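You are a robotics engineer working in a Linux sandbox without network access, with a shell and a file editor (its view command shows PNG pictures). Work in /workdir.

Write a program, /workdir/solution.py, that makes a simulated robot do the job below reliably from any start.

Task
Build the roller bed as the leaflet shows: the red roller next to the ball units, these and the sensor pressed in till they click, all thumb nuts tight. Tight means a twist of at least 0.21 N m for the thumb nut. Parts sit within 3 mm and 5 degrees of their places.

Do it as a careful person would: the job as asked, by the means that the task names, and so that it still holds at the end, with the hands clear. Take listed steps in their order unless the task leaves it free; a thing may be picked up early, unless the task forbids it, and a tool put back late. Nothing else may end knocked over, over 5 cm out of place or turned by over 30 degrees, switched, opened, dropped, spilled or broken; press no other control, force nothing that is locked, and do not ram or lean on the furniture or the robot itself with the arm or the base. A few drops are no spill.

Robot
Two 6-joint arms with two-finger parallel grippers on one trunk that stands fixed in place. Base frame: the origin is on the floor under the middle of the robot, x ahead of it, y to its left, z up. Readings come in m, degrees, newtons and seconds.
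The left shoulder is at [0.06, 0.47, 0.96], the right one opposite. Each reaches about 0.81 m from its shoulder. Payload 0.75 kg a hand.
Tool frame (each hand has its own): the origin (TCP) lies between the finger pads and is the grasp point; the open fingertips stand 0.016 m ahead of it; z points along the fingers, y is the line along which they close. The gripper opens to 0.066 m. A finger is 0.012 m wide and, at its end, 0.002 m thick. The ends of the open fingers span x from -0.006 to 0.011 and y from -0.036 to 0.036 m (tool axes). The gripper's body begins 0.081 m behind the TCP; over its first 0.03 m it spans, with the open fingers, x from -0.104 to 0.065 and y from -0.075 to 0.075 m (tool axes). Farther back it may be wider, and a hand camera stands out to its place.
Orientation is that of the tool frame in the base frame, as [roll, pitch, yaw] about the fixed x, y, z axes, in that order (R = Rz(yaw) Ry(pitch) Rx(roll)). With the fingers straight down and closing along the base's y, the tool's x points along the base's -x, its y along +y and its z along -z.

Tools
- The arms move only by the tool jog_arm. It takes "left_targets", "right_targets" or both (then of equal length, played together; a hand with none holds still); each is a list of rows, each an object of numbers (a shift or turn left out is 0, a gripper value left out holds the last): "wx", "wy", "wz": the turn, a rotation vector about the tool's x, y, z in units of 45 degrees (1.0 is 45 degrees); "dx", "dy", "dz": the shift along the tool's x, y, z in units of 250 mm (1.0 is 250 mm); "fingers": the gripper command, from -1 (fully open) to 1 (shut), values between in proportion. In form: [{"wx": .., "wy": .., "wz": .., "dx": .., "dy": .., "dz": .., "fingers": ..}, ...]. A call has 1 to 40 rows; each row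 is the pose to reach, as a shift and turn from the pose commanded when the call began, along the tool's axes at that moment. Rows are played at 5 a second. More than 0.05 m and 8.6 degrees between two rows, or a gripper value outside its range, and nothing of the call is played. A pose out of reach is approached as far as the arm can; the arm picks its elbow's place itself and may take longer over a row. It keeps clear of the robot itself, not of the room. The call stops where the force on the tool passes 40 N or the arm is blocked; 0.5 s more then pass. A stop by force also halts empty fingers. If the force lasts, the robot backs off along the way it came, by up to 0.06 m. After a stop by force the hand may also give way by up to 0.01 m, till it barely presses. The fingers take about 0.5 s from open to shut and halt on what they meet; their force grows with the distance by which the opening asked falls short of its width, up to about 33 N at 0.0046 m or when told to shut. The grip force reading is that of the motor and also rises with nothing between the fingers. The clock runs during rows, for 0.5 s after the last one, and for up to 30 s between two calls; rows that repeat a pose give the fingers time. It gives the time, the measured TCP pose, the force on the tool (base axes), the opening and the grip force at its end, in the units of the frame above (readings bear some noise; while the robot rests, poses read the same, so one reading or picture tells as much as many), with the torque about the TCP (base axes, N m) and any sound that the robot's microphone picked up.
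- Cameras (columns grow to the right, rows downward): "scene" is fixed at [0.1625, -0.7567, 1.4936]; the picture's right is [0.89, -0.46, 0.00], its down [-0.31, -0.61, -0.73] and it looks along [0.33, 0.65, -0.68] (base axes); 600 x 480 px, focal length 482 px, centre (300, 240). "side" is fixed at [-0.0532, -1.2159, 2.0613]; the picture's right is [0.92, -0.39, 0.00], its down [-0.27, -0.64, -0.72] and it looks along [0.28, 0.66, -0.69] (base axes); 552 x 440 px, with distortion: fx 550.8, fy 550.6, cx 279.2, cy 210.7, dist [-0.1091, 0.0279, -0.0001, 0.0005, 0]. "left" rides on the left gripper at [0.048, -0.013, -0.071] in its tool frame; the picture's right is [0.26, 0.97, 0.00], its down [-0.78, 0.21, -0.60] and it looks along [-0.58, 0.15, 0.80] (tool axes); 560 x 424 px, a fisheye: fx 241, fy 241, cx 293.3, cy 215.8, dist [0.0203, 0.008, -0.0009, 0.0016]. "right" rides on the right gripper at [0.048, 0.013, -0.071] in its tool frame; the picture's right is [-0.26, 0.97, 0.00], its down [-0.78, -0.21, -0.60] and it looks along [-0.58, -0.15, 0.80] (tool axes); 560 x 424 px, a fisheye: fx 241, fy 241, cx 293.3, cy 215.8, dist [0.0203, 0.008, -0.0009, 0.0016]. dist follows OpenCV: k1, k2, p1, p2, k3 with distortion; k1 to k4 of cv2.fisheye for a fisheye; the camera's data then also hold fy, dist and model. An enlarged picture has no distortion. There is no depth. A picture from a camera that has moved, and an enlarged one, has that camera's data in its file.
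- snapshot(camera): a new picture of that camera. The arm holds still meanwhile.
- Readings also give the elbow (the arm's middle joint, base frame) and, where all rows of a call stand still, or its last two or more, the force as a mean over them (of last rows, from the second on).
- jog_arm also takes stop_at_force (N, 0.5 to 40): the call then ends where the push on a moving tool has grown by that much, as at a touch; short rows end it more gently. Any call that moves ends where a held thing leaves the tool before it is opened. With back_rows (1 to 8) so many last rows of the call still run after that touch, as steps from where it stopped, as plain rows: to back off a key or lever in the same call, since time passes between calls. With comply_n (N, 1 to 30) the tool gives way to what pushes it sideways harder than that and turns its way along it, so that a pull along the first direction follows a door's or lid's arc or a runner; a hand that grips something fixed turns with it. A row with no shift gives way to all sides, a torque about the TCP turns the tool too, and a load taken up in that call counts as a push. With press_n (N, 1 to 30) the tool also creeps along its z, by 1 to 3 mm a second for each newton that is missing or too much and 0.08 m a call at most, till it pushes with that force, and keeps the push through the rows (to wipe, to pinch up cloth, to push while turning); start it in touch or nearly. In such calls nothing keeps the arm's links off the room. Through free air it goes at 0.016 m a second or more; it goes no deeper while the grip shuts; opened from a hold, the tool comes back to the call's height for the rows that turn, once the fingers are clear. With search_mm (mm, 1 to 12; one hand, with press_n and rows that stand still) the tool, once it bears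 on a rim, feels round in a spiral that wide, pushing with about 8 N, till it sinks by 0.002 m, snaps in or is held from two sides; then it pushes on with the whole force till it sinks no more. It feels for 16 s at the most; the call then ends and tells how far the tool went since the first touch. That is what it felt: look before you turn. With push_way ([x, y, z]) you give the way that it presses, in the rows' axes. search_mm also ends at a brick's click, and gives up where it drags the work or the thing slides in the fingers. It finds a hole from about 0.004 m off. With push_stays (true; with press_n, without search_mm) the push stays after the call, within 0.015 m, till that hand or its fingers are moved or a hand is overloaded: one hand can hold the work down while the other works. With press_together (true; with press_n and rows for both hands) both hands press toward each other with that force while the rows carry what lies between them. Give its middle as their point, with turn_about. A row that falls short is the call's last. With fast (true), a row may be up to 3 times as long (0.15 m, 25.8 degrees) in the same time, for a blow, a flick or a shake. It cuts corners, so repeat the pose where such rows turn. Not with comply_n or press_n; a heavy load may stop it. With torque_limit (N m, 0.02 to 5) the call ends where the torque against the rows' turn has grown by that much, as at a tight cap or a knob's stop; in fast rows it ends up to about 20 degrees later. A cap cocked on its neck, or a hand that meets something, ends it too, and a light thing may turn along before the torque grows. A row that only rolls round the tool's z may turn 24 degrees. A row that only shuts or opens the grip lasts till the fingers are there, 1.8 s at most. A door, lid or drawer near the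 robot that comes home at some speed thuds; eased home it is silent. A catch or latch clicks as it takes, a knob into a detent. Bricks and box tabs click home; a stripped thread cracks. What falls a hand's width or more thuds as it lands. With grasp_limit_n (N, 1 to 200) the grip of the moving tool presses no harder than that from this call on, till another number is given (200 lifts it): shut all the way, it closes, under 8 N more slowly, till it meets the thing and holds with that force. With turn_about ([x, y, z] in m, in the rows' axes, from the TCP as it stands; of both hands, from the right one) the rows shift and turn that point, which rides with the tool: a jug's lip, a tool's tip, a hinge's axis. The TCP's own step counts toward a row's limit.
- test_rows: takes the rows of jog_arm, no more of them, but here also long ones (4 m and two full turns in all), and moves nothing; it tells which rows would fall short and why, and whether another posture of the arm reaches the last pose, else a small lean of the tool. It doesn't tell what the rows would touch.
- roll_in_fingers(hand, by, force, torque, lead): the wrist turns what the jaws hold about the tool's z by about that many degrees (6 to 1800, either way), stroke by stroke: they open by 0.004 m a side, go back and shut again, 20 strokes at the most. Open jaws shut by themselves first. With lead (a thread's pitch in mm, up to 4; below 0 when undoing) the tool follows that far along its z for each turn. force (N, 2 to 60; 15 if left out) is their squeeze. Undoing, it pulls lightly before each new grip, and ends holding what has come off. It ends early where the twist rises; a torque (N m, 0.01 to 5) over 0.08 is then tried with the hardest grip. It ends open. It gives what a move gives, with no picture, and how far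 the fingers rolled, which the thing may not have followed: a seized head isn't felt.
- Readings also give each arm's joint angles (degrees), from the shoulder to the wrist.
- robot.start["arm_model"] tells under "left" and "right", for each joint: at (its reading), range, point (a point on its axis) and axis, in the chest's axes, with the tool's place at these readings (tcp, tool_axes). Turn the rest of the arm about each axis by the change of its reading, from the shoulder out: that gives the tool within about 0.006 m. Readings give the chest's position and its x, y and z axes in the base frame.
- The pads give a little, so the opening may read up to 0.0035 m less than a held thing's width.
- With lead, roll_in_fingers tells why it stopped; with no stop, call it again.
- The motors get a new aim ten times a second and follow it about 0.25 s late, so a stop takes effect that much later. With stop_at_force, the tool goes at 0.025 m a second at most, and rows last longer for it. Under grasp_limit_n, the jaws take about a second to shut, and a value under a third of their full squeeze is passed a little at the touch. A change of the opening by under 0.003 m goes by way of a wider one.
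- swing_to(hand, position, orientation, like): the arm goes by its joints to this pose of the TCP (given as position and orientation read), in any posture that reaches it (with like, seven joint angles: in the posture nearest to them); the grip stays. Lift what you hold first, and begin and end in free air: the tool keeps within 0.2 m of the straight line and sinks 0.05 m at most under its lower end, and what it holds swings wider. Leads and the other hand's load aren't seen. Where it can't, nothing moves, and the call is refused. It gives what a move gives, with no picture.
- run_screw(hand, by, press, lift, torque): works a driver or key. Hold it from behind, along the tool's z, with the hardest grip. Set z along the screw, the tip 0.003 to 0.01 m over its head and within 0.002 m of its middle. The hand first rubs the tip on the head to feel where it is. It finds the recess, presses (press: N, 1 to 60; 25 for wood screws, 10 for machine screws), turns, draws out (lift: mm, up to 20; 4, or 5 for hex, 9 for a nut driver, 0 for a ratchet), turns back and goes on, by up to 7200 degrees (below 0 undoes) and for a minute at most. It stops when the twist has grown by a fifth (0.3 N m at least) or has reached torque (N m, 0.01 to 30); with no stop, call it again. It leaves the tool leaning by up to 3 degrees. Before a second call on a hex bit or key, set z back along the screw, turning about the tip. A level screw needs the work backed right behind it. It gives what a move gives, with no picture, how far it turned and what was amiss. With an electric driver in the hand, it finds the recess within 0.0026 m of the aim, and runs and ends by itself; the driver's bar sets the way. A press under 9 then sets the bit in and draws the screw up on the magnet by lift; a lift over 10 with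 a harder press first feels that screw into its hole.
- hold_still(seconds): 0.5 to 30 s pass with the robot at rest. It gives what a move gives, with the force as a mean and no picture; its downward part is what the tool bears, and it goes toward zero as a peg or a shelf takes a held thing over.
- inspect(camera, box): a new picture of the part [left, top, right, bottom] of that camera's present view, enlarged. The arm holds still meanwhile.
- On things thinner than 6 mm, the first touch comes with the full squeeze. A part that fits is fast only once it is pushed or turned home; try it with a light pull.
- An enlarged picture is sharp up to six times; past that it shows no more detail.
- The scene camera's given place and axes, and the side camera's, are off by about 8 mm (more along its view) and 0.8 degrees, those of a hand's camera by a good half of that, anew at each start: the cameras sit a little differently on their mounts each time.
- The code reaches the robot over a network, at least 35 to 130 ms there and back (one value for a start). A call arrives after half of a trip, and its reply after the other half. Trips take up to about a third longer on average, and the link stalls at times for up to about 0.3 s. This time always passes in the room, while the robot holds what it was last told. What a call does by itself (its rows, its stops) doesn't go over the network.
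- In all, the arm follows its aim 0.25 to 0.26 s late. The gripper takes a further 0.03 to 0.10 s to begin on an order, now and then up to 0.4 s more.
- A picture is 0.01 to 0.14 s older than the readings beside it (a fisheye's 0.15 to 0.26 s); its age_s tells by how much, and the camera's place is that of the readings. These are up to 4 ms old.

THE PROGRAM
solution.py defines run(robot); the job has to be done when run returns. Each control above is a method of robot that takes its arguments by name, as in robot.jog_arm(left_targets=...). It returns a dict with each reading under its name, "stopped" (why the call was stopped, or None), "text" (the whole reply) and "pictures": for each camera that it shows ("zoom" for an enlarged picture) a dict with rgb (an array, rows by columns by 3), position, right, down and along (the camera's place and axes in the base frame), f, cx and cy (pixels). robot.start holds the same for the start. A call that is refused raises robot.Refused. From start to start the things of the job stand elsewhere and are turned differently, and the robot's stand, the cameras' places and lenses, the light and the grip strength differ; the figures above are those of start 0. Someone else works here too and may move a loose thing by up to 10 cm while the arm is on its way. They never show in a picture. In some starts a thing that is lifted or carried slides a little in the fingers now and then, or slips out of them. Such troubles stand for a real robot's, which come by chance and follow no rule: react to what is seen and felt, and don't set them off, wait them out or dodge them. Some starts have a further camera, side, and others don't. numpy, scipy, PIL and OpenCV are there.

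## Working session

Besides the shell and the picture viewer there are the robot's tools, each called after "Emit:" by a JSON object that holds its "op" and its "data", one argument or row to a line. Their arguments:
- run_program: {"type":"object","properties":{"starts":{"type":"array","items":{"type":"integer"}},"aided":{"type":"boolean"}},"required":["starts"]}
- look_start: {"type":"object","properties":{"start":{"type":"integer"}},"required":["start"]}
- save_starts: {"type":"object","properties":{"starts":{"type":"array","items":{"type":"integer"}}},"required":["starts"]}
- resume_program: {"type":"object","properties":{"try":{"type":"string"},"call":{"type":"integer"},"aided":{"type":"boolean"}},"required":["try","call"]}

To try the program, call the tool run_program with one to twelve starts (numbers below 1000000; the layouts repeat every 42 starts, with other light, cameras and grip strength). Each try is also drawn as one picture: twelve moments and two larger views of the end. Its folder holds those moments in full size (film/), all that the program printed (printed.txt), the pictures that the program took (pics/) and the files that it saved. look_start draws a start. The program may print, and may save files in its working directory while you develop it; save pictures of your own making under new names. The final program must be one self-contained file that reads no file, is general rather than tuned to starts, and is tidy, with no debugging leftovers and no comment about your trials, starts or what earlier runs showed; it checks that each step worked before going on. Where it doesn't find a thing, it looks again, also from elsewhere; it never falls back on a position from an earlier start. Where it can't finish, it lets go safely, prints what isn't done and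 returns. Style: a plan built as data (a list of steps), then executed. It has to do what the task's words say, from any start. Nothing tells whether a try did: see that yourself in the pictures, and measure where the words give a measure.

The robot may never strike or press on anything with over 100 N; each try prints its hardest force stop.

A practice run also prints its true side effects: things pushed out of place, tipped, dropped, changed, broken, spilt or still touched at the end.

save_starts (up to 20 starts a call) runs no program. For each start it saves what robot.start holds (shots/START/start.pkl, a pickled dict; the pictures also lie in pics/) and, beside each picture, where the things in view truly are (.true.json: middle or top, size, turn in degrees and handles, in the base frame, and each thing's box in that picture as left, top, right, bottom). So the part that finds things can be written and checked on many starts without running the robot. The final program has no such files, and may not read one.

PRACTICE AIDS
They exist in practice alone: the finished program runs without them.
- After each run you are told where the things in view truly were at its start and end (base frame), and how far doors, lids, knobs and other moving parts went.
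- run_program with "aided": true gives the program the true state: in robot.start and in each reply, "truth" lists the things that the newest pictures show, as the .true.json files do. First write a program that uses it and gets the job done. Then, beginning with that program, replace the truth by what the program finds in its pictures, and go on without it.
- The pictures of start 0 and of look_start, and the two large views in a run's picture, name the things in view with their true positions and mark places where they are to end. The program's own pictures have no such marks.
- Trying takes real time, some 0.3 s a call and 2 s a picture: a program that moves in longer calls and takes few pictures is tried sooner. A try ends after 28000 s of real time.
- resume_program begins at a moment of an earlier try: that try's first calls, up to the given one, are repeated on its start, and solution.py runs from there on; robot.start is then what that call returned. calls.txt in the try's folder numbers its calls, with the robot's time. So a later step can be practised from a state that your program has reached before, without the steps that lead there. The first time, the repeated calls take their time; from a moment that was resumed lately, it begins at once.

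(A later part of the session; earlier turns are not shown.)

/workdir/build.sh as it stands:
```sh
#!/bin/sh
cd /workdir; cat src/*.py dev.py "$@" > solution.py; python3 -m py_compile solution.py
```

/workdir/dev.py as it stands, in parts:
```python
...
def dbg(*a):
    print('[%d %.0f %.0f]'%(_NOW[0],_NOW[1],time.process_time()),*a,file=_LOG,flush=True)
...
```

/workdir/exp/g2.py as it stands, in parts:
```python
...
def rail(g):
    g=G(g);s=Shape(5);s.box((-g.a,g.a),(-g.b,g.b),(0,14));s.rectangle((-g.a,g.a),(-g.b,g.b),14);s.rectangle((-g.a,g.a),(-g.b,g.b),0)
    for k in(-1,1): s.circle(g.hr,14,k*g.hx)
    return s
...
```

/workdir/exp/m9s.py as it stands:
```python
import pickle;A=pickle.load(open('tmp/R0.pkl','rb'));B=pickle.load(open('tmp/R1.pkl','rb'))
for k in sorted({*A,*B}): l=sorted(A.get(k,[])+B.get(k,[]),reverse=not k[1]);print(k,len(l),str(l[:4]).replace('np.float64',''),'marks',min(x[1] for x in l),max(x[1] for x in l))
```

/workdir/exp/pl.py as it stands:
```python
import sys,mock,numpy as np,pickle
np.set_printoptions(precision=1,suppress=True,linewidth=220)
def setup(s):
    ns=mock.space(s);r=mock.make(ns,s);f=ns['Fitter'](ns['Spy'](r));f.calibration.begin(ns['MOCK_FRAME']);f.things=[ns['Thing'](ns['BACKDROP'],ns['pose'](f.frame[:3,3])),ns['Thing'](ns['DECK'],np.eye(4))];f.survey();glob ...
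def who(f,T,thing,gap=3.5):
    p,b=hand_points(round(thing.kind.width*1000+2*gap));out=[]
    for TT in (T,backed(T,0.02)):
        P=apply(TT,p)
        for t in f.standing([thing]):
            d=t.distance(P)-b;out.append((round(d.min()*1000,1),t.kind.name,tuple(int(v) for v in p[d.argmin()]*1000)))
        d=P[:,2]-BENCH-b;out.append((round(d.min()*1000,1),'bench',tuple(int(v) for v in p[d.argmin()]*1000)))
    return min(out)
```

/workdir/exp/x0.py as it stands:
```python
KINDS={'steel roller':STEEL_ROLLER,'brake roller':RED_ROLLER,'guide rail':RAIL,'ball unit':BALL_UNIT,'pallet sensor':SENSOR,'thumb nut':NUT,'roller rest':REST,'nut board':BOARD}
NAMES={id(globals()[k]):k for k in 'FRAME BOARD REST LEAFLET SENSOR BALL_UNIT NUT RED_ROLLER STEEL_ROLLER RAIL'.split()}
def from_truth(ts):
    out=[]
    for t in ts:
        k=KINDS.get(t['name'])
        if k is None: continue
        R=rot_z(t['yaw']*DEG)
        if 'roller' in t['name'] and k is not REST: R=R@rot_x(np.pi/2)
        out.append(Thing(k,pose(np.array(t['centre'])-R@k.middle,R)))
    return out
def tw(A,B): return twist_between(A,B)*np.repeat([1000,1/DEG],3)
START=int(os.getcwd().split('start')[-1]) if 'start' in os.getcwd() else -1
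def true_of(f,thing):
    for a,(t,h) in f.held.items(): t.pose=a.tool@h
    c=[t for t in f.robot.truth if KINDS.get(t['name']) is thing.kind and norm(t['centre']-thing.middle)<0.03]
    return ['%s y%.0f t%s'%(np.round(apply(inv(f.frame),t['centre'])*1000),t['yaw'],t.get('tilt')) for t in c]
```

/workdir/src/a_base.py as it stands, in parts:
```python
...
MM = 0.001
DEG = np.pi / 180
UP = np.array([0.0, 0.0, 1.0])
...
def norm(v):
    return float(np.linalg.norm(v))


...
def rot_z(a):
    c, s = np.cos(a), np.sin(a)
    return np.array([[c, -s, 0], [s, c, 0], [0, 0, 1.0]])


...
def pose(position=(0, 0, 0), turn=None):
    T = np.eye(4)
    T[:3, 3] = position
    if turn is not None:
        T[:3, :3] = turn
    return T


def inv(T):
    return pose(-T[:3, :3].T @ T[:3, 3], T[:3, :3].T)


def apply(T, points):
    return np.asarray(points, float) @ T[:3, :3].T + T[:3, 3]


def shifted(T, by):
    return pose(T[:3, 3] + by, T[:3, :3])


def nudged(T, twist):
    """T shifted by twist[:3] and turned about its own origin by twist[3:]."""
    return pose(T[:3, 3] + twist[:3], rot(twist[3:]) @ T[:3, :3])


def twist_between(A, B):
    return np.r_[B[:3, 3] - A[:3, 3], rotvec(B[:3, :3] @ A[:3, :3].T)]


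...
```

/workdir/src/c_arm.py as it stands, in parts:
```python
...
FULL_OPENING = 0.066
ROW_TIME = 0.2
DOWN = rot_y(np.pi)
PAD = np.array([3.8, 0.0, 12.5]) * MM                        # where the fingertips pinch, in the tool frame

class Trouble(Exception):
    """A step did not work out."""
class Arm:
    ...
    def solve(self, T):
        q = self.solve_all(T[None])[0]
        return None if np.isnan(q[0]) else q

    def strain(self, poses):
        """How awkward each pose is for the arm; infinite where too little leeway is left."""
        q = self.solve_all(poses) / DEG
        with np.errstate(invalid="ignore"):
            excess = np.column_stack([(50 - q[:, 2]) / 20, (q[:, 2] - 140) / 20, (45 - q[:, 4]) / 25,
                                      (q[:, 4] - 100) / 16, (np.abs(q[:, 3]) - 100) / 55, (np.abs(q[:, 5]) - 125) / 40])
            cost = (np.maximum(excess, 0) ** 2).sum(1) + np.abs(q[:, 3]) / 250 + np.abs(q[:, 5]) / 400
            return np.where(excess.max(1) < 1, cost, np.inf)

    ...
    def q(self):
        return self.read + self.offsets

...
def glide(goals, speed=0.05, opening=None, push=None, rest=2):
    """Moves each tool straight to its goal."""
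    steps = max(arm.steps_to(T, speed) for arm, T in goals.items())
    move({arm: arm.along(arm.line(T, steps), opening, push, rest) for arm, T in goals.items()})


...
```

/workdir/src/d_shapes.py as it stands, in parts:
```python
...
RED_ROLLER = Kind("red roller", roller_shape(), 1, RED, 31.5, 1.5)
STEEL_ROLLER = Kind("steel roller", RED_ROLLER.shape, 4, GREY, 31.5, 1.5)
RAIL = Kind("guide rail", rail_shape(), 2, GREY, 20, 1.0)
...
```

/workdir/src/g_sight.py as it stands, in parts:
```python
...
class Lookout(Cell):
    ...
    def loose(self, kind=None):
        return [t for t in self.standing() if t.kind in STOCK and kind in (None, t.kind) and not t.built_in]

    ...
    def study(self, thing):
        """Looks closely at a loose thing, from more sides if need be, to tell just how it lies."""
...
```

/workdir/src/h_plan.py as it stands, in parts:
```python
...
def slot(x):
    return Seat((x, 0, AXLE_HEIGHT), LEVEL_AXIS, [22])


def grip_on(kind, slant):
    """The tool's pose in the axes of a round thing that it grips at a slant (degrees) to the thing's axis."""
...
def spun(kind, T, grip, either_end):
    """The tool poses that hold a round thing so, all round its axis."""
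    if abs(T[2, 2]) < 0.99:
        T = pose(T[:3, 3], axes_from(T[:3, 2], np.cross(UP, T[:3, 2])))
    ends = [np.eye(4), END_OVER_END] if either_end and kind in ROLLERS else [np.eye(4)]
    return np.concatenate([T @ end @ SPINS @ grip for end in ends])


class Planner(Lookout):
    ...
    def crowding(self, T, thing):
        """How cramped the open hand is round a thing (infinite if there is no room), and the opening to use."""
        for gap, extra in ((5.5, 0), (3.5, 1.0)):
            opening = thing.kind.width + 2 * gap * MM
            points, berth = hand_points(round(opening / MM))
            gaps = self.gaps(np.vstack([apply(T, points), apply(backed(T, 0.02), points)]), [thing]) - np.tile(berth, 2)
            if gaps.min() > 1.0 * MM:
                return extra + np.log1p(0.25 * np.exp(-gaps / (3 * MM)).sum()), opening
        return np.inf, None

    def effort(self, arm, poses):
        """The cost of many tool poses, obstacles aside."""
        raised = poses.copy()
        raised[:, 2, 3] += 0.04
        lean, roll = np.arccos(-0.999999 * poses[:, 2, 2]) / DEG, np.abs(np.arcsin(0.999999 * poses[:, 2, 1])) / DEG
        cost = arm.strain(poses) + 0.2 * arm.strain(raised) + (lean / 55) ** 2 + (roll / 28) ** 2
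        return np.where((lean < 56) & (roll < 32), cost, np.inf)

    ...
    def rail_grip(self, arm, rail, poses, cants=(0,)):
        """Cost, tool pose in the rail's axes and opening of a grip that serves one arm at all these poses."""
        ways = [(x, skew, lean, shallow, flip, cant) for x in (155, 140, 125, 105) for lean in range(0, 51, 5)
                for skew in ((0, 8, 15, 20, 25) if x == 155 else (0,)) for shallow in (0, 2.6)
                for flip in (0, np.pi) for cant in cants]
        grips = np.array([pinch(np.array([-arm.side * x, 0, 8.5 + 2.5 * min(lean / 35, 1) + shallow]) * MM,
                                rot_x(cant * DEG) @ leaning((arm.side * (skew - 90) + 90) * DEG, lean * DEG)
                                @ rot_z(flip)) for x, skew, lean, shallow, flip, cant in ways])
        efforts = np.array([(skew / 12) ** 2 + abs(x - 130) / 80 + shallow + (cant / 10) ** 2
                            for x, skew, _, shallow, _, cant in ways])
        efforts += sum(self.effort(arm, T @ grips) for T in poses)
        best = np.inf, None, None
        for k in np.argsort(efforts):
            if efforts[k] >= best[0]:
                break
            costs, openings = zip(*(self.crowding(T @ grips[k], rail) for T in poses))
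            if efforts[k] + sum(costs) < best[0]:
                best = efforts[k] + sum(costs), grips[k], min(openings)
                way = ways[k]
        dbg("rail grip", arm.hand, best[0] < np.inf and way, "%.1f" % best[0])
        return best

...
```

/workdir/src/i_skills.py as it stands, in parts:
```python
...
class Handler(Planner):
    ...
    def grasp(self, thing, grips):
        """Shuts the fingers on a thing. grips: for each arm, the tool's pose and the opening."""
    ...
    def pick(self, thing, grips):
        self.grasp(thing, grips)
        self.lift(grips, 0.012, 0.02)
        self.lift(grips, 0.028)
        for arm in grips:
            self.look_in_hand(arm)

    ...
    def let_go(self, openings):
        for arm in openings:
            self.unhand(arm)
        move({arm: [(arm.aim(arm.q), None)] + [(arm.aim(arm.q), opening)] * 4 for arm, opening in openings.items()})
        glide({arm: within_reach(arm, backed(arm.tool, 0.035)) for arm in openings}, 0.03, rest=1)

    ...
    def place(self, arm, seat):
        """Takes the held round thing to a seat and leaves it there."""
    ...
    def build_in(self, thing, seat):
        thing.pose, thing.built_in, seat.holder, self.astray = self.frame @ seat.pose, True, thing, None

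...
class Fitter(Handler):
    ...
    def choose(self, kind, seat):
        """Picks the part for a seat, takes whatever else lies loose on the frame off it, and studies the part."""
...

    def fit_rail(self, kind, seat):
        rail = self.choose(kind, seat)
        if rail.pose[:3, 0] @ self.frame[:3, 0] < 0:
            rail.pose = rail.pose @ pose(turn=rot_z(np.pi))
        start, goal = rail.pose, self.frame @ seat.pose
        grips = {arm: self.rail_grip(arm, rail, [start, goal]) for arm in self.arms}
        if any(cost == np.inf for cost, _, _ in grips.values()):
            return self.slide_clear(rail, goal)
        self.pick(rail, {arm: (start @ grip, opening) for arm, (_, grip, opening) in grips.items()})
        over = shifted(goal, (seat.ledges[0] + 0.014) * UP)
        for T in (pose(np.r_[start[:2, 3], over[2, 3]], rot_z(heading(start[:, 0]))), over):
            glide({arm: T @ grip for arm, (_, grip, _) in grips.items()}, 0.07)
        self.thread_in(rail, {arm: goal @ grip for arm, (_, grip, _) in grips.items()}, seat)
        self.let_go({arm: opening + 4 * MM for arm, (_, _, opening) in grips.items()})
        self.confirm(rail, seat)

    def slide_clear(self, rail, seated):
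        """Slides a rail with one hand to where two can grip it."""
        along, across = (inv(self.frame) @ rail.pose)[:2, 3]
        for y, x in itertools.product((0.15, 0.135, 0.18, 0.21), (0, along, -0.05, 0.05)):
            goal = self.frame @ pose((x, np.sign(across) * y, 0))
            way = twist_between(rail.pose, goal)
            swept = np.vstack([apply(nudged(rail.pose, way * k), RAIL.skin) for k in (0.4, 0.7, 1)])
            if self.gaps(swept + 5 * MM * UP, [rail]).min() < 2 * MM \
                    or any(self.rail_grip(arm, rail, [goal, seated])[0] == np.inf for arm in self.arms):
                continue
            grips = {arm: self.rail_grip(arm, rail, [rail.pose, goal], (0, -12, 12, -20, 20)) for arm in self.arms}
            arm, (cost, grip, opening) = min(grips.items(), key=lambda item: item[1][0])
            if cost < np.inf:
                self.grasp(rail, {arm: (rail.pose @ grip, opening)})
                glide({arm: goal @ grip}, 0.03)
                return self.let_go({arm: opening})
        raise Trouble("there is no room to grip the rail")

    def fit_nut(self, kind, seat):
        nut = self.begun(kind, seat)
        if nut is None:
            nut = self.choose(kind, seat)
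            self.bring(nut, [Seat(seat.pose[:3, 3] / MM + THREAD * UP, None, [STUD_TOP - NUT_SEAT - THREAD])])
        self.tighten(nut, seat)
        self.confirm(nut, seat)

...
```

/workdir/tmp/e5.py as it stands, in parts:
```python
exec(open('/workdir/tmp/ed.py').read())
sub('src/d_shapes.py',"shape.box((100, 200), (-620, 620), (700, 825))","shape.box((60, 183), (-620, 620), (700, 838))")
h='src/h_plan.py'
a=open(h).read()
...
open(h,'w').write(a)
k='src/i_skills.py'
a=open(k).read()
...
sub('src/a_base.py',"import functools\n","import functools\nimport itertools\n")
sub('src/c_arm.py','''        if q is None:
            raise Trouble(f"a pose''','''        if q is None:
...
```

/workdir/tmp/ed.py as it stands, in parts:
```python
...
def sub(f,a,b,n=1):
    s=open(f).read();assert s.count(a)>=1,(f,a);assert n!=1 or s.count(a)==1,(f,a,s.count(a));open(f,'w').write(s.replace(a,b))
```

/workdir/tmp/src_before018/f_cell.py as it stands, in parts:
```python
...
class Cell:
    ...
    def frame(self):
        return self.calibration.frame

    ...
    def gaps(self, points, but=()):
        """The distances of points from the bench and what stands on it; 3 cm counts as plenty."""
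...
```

```bash
cd /workdir && cat > tmp/e6.py <<'E'
exec(open('/workdir/tmp/ed.py').read())
k='src/i_skills.py'
a=open(k).read()
i=a.index("    def slide_clear(");j=a.index("    def fit_nut(")
a=a[:i]+'''    def slide_clear(self, rail, seated, cost_now):
        """Slides a rail with one hand to where two can grip it better. Tells whether there was such a place."""
        along, across = (inv(self.frame) @ rail.pose)[:2, 3]
        places = []
        for y, x in itertools.product((0.135, 0.15, 0.18, 0.21), (0, along, -0.05, 0.05)):
            goal = self.frame @ pose((x, np.sign(across) * y, 0))
            way = twist_between(rail.pose, goal)
            swept = np.vstack([apply(nudged(rail.pose, way * k), RAIL.skin) for k in (0.4, 0.7, 1)])
            if self.gaps(swept + 5 * MM * UP, [rail]).min() > 2 * MM:
                cost = sum(self.rail_grip(arm, rail, [goal, seated])[0] for arm in self.arms) + 8 * norm(way[:3])
                places += [(cost, goal)] * bool(cost < cost_now - 4)
        for _, goal in sorted(places, key=lambda place: place[0])[:4]:
            grips = {arm: self.rail_grip(arm, rail, [rail.pose, goal], (0, -12, 12, -20, 20)) for arm in self.arms}
            arm, (cost, grip, opening) = min(grips.items(), key=lambda item: item[1][0])
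            if cost < np.inf:
                dbg("slide", (inv(self.frame) @ rail.pose)[:2, 3] / MM, (inv(self.frame) @ goal)[:2, 3] / MM)
                self.grasp(rail, {arm: (rail.pose @ grip, opening)})
                glide({arm: goal @ grip}, 0.03)
                self.let_go({arm: opening})
                return True
        return False

'''+a[j:]
open(k,'w').write(a)
sub(k,"""        if any(cost == np.inf for cost, _, _ in grips.values()):
            return self.slide_clear(rail, goal)
""","""        cost = sum(cost for cost, _, _ in grips.values())
        if cost > 12 and self.slide_clear(rail, goal, cost):
            return
        if cost == np.inf:
            raise Trouble("there is no room to grip the rail")
""")
sub('src/c_arm.py',"""            excess = np.column_stack([(50 - q[:, 2]) / 20, (q[:, 2] - 140) / 20, (45 - q[:, 4]) / 25,
                                      (q[:, 4] - 100) / 16, (np.abs(q[:, 3]) - 100) / 55, (np.abs(q[:, 5]) - 125) / 40])
""","""            excess = np.column_stack([(q[:, 1] - 57) / 9, (50 - q[:, 2]) / 20, (q[:, 2] - 140) / 20,
                                      (np.abs(q[:, 3]) - 100) / 55, (45 - q[:, 4]) / 25, (q[:, 4] - 100) / 16,
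                                      (np.abs(q[:, 5]) - 125) / 40])
""")
sub('src/h_plan.py','''        dbg("rail grip", arm.hand, best[0] < np.inf and way, "%.1f" % best[0])
''','''        if poses[0] is rail.pose: dbg("rail grip", arm.hand, best[0] < np.inf and way, "%.1f" % best[0])
''')
E
python3 tmp/e6.py; ./build.sh exp/x0.py; (./py mock.py 1 2 3 4 6 7 9 > tmp/o0 2>&1 & ./py mock.py 8 10 12 13 14 17 19 > tmp/o1 2>&1; wait; cat tmp/o0 tmp/o1 | grep -v "is built" | uniq -c | cut -c1-250); grep  "slide\|unreach" tmp/mock_start*/log.txt; grep "rail grip" tmp/mock_start14/log.txt
```

```text
      1 1 ok time 974 calls 400 pics 171
      1 2 ok time 944 calls 385 pics 166
      1 3 ok time 909 calls 381 pics 168
      1 4 ok time 908 calls 363 pics 162
      1 6 ok time 934 calls 391 pics 172
      1 7 ok time 979 calls 398 pics 175
      1 lay in steel roller 1: the steel roller sits badly in the fingers
      1 9 ok time 1029 calls 409 pics 178
      1 8 ok time 952 calls 391 pics 172
      1 10 ok time 1026 calls 428 pics 186
      1 12 ok time 959 calls 394 pics 173
      1 13 ok time 891 calls 364 pics 161
      1 put on the far guide rail: there is no room to grip the rail
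      1 14 ok time 1068 calls 435 pics 197
      1 17 ok time 1055 calls 423 pics 184
      1 19 ok time 989 calls 396 pics 171
tmp/mock_start12/log.txt:[294 497 177] slide [ -17.45 -118.75] [ -17.45 -135.  ]
tmp/mock_start14/log.txt:[288 488 281] slide [  59.99 -192.18] [  50. -150.]
tmp/mock_start14/log.txt:[353 588 311] slide [  -5.98 -111.87] [  -5.98 -135.  ]
tmp/mock_start19/log.txt:[286 503 432] slide [ -24.71 -212.56] [ -24.71 -210.  ]
tmp/mock_start3/log.txt:[238 378 145] slide [ -14.83 -215.18] [ -14.83 -210.  ]
tmp/mock_start7/log.txt:[261 437 309] slide [ 103.53 -209.97] [ 103.53 -180.  ]
tmp/mock_start7/log.txt:[272 454 321] slide [  47.11 -141.65] [   0. -135.]
tmp/mock_start9/log.txt:[292 511 381] slide [ -35.13 -196.79] [ -35.13 -180.  ]
[288 488 280] rail grip left (155, 8, 45, 0, 3.141592653589793, 0) 5.5
[288 488 280] rail grip right False inf
[288 488 281] rail grip left (125, 0, 5, 0, 0, 0) 1.7
[288 488 281] rail grip right (125, 0, 5, 0, 0, 0) 1.7
[300 511 282] rail grip left (155, 20, 45, 2.6, 3.141592653589793, 0) 11.4
[300 511 282] rail grip right False inf
[319 530 283] rail grip left (155, 8, 40, 0, 3.141592653589793, 0) 5.5
[319 530 283] rail grip right (155, 15, 50, 0, 0, 0) 7.7
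[353 588 287] rail grip left (155, 20, 45, 2.6, 3.141592653589793, 0) 11.7
[353 588 288] rail grip right (155, 0, 20, 0, 0, 0) 3.0
[353 588 310] rail grip left (155, 15, 40, 0, 3.141592653589793, 12) 10.1
[353 588 311] rail grip right (155, 0, 20, 0, 0, 0) 3.2
[366 617 312] rail grip left (155, 0, 0, 0, 0, 0) 1.8
[366 617 312] rail grip right (125, 0, 5, 0, 0, 0) 1.4
```

```bash
cd /workdir && grep -A16 "STEP lay in steel roller 1" tmp/mock_start9/log.txt | grep -v "sight\|close" | cut -c1-150 | head -24; grep -h " leg " tmp/mock_start*/log.txt | awk '{for(i=1;i<=NF;i++) if($i=="cost"){split($(i+1),a,"+"); if(a[1]>4.5||a[2]>4.5) print}}' | cut -c1-130
```

```text
[159 280 366] STEP lay in steel roller 1
[162 288 366] study steel roller 0.80 0.80 [0. 0. 0.] [ 1.   -0.01  0.05]
[163 288 368] leg steel roller left 70 cost 1.0+3.5 then 0.0 [32.  0. 38.] [ 0. -1.  0.]
[167 294 368] at grip [ 0.11 -0.11  0.3 ]
[168 296 368] shut [31.5]
[171 299 368] TROUBLE the steel roller sits badly in the fingers
[180 319 368] seated? red roller 0.80 [ 0. -0.  0.] 0.0
[180 319 368] STEP lay in steel roller 1
[183 326 368] study steel roller 0.80 0.80 [0. 0. 0.] [-1.    0.02 -0.02]
[184 326 372] leg steel roller left -120 cost 1.8+3.4 then 0.0 [32.  0. 38.] [ 0. -1.  0.]
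[188 332 372] at grip [ 0.06 -0.04  0.05]
[189 334 372] shut [31.5]
[202 358 372] hover [-0.17  0.26 -1.05] []
[203 361 372] lowered [-0.21  0.36 -1.49] [0. 0. 0.]
[204 362 372] down [ 0.38 -0.57  2.33] [0. 0. 0.]
[209 372 373] seated? steel roller 0.80 [0. 0. 0.] 0.0
[209 372 373] STEP lay in steel roller 2
[211 376 373] study steel roller 0.80 0.80 [0. 0. 0.] [1.   0.01 0.03]
[212 376 374] leg steel roller left 75 cost 0.4+1.5 then 0.0 [-20.   0.  38.] [ 0. -1.  0.]
```

```bash
cd /workdir && cat > tmp/q.py <<'E'
exec(open('exp/pl.py').read())
f=setup(9)
red=f.loose(RED_ROLLER)[0];f.build_in(red,slot(84));t=min(f.loose(STEEL_ROLLER),key=lambda t:norm(t.middle-f.frame[:3,3]))
G=f.frame@slot(32).pose
print({(a.hand,s):round(v[0],1) for (a,s),v in f.grips(t,G).items()})
P=spun(t.kind,G,grip_on(t.kind,70),True);E=f.effort(f.left,P)
for p,e in zip(P,E):
    if e<9: print('%.1f'%e,f.crowding(p,t),who(f,p,t),f.left.solve(p)/DEG)
E
./py tmp/q.py 2>&1 | sed 's/np.float64//g' | cut -c1-1500
```

```text
{('left', -120): (3.4), ('left', -115): (3.2), ('left', -110): (3.5), ('left', -65): (3.2), ('left', -60): (3.2), ('left', -55): (3.6), ('left', 60): (3.4), ('left', 65): (3.2), ('left', 70): (3.5), ('left', 115): (3.2), ('left', 120): (3.2), ('left', 125): (3.6), ('right', -135): (2.2), ('right', -130): (1.8), ('right', -125): (1.6), ('right', -120): (1.4), ('right', -115): (1.2), ('right', -110): (1.1), ('right', -105): (1.0), ('right', -100): (0.9), ('right', -95): (0.8), ('right', -90): (0.6), ('right', -85): (0.6), ('right', -80): (0.7), ('right', -75): (0.8), ('right', -70): (0.9), ('right', -65): (1.0), ('right', -60): (1.2), ('right', -55): (1.4), ('right', -50): (1.7), ('right', -45): (2.0), ('right', 45): (2.2), ('right', 50): (1.8), ('right', 55): (1.6), ('right', 60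): (1.4), ('right', 65): (1.2), ('right', 70): (1.1), ('right', 75): (1.0), ('right', 80): (0.9), ('right', 85): (0.8), ('right', 90): (0.6), ('right', 95): (0.6), ('right', 100): (0.7), ('right', 105): (0.8), ('right', 110): (0.9), ('right', 115): (1.0), ('right', 120): (1.2), ('right', 125): (1.4), ('right', 130): (1.7), ('right', 135): (2.0)}
3.4 ((0.1658550694039039), 0.042499999999999996) ((13.7), 'red roller', (-1, 20, 16)) [-55.19  65.98  39.76   1.32  38.74 118.46]
```

```bash
cd /workdir && cat > tmp/e7.py <<'E'
exec(open('/workdir/tmp/ed.py').read())
c='src/c_arm.py';h='src/h_plan.py';k='src/i_skills.py'
sub(c,"            return np.where(excess.max(1) < 1, cost, np.inf)","            return np.where(excess.max(1) < 1.15, cost + LAST_RESORT * (excess.max(1) > 1), np.inf)")
sub(c,"ROW_TIME = 0.2\n","ROW_TIME = 0.2\nLAST_RESORT = 30                                             # added to the cost of a pose that leaves little leeway\n")
sub(h,"""        for gap, extra in ((5.5, 0), (3.5, 1.0)):""","""        for gap, least, extra in ((5.5, 1.0, 0), (3.5, 1.0, 1.0), (2.0, -0.5, LAST_RESORT)):""")
sub(h,"""            if gaps.min() > 1.0 * MM:
                return extra + np.log1p(0.25 * np.exp(-gaps / (3 * MM)).sum()), opening
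""","""            if gaps.min() > least * MM:
                return extra + np.log1p(0.25 * np.exp(-gaps / (3 * MM)).sum()), opening
            if gaps.min() < -4 * MM:
                break
""")
sub(h,"        return np.where((lean < 56) & (roll < 32), cost, np.inf)","        return np.where((lean < 64) & (roll < 39), cost + LAST_RESORT * ((lean > 56) | (roll > 32)), np.inf)")
sub(h,"""            if cost < np.inf:
                return shifted(T, 0.015 * UP)""","""            if cost < LAST_RESORT:
                return shifted(T, 0.015 * UP)""")
a=open(k).read()
i=a.index("    def fit_rail(");j=a.index("        self.pick(rail, {")
a=a[:i]+'''    def fit_rail(self, kind, seat):
        rail = self.choose(kind, seat)
        for may_slide in (True, True, False):
            if rail.pose[:3, 0] @ self.frame[:3, 0] < 0:
                rail.pose = rail.pose @ pose(turn=rot_z(np.pi))
            start, goal = rail.pose, self.frame @ seat.pose
            grips = {arm: self.rail_grip(arm, rail, [start, goal]) for arm in self.arms}
            cost = sum(cost for cost, _, _ in grips.values())
            if cost < 14 or not may_slide or not self.slide_clear(rail, goal, cost):
                break
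            self.study(rail)
        if cost == np.inf:
            raise Trouble("there is no room to grip the rail")
'''+a[j:]
open(k,'w').write(a)
sub(k,"""                cost = sum(self.rail_grip(arm, rail, [goal, seated])[0] for arm in self.arms) + 8 * norm(way[:3])
""","""                poses = [goal @ pose((0, off * MM, 0)) for off in (-5, 5)] + [seated]
                cost = sum(self.rail_grip(arm, rail, poses)[0] for arm in self.arms) * 2 / 3 + 8 * norm(way[:3])
""")
E
python3 tmp/e7.py; ./build.sh exp/x0.py; (./py mock.py 1 2 3 4 6 7 9 > tmp/o0 2>&1 & ./py mock.py 8 10 12 13 14 17 19 > tmp/o1 2>&1; wait; cat tmp/o0 tmp/o1 | grep -v "is built" | uniq -c | cut -c1-250); grep  "slide\|unreach" tmp/mock_start*/log.txt; grep -h "rail grip" tmp/mock_start{14,7,3}/log.txt;  grep " leg " tmp/mock_start*/log.txt | awk '{for(i=1;i<=NF;i++) if($i=="cost"){split($(i+1),a,"+"); if(a[1]>4.5||a[2]>4.5) print}}' | cut -c1-130; grep -h strokes tmp/mock_start{1,9,14}/log.txt
```

```text
      1 1 ok time 974 calls 400 pics 171
      1 2 ok time 944 calls 385 pics 166
      1 3 ok time 913 calls 383 pics 168
      1 4 ok time 908 calls 363 pics 162
      1 6 ok time 934 calls 391 pics 172
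      1 7 ok time 948 calls 387 pics 172
      1 9 ok time 990 calls 395 pics 172
      1 8 ok time 952 calls 391 pics 172
      1 10 ok time 1026 calls 428 pics 186
      1 12 ok time 959 calls 394 pics 173
      1 13 ok time 891 calls 364 pics 161
      1 14 ok time 1043 calls 427 pics 185
      1 17 ok time 1055 calls 423 pics 184
      1 put on the far guide rail: there is no room to grip the rail
      1 19 ok time 963 calls 387 pics 170
tmp/mock_start12/log.txt:[294 497 159] slide [ -17.45 -118.75] [ -17.45 -135.  ]
tmp/mock_start14/log.txt:[288 488 263] slide [  59.99 -192.18] [  50. -150.]
tmp/mock_start14/log.txt:[333 563 286] slide [  -5.98 -111.87] [  -5.98 -135.  ]
tmp/mock_start3/log.txt:[238 378 137] slide [ -14.83 -215.18] [ -50. -210.]
tmp/mock_start7/log.txt:[261 437 295] slide [ 103.53 -209.97] [ 103.53 -180.  ]
tmp/mock_start9/log.txt:[271 471 354] slide [ -35.13 -196.79] [ -35.13 -180.  ]
[288 488 260] rail grip left (155, 8, 45, 0, 3.141592653589793, 0) 5.5
[288 488 261] rail grip right False inf
[288 488 263] rail grip left (125, 0, 5, 0, 0, 0) 1.7
[288 488 263] rail grip right (125, 0, 5, 0, 0, 0) 1.7
[299 506 264] rail grip left (155, 8, 40, 0, 3.141592653589793, 0) 5.5
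[299 506 264] rail grip right (155, 15, 50, 0, 0, 0) 7.6
[333 563 266] rail grip left (155, 20, 45, 2.6, 3.141592653589793, 0) 11.7
[333 563 267] rail grip right (155, 0, 20, 0, 0, 0) 3.0
[333 563 285] rail grip left (155, 15, 40, 0, 3.141592653589793, 12) 10.1
[333 563 286] rail grip right (155, 0, 20, 0, 0, 0) 3.2
[346 592 286] rail grip left (155, 0, 0, 0, 0, 0) 1.8
[346 592 287] rail grip right (125, 0, 5, 0, 0, 0) 1.4
[261 437 282] rail grip left False inf
[261 437 283] rail grip right False inf
[261 437 295] rail grip left (105, 0, 0, 0, 0, -12) 6.7
[261 437 295] rail grip right (140, 0, 0, 0, 0, -12) 4.8
[272 454 296] rail grip left (155, 0, 0, 0, 0, 0) 2.1
[272 454 296] rail grip right (125, 0, 0, 2.6, 0, 0) 4.4
[306 506 297] rail grip left (155, 0, 0, 0, 0, 0) 1.8
[306 506 297] rail grip right (125, 0, 0, 0, 0, 0) 1.6
[238 378 132] rail grip left (105, 0, 0, 0, 0, 0) 2.4
[238 378 133] rail grip right (155, 0, 20, 0, 0, 0) 33.4
[238 378 137] rail grip left (125, 0, 0, 0, 0, 0) 2.5
[238 378 137] rail grip right (105, 0, 5, 0, 0, 0) 2.1
[251 408 138] rail grip left (105, 0, 0, 0, 0, 0) 2.3
[251 408 138] rail grip right (140, 0, 20, 0, 0, 0) 3.5
[286 462 139] rail grip left (155, 0, 25, 0, 3.141592653589793, 0) 3.5
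[286 462 139] rail grip right (125, 0, 5, 0, 0, 0) 1.3
[396 673 47] strokes left 4.3 slant 40 (292.5, 360.0)
[445 758 48] strokes right 3.6 slant 30 (352.5, 420.0)
[492 833 50] strokes left 1.5 slant 0 (225.0, 427.5)
[542 922 53] strokes right 1.4 slant 0 (277.5, 480.0)
[371 637 362] strokes left 2.6 slant 30 (262.5, 375.0)
[421 726 365] strokes right 1.4 slant 0 (277.5, 480.0)
[470 813 368] strokes left 1.5 slant 0 (217.5, 420.0)
[538 938 380] strokes right 1.4 slant 0 (277.5, 480.0)
[419 724 293] strokes left 3.6 slant 30 (300.0, 367.5)
[468 805 294] strokes right 4.4 slant 40 (0.0, 67.5)
[532 907 300] strokes left 1.4 slant 0 (232.5, 435.0)
[583 990 302] strokes right 1.4 slant 0 (277.5, 480.0)
```

```bash
cd /workdir && ./build.sh exp/x0.py
```

```text
(no output)
```

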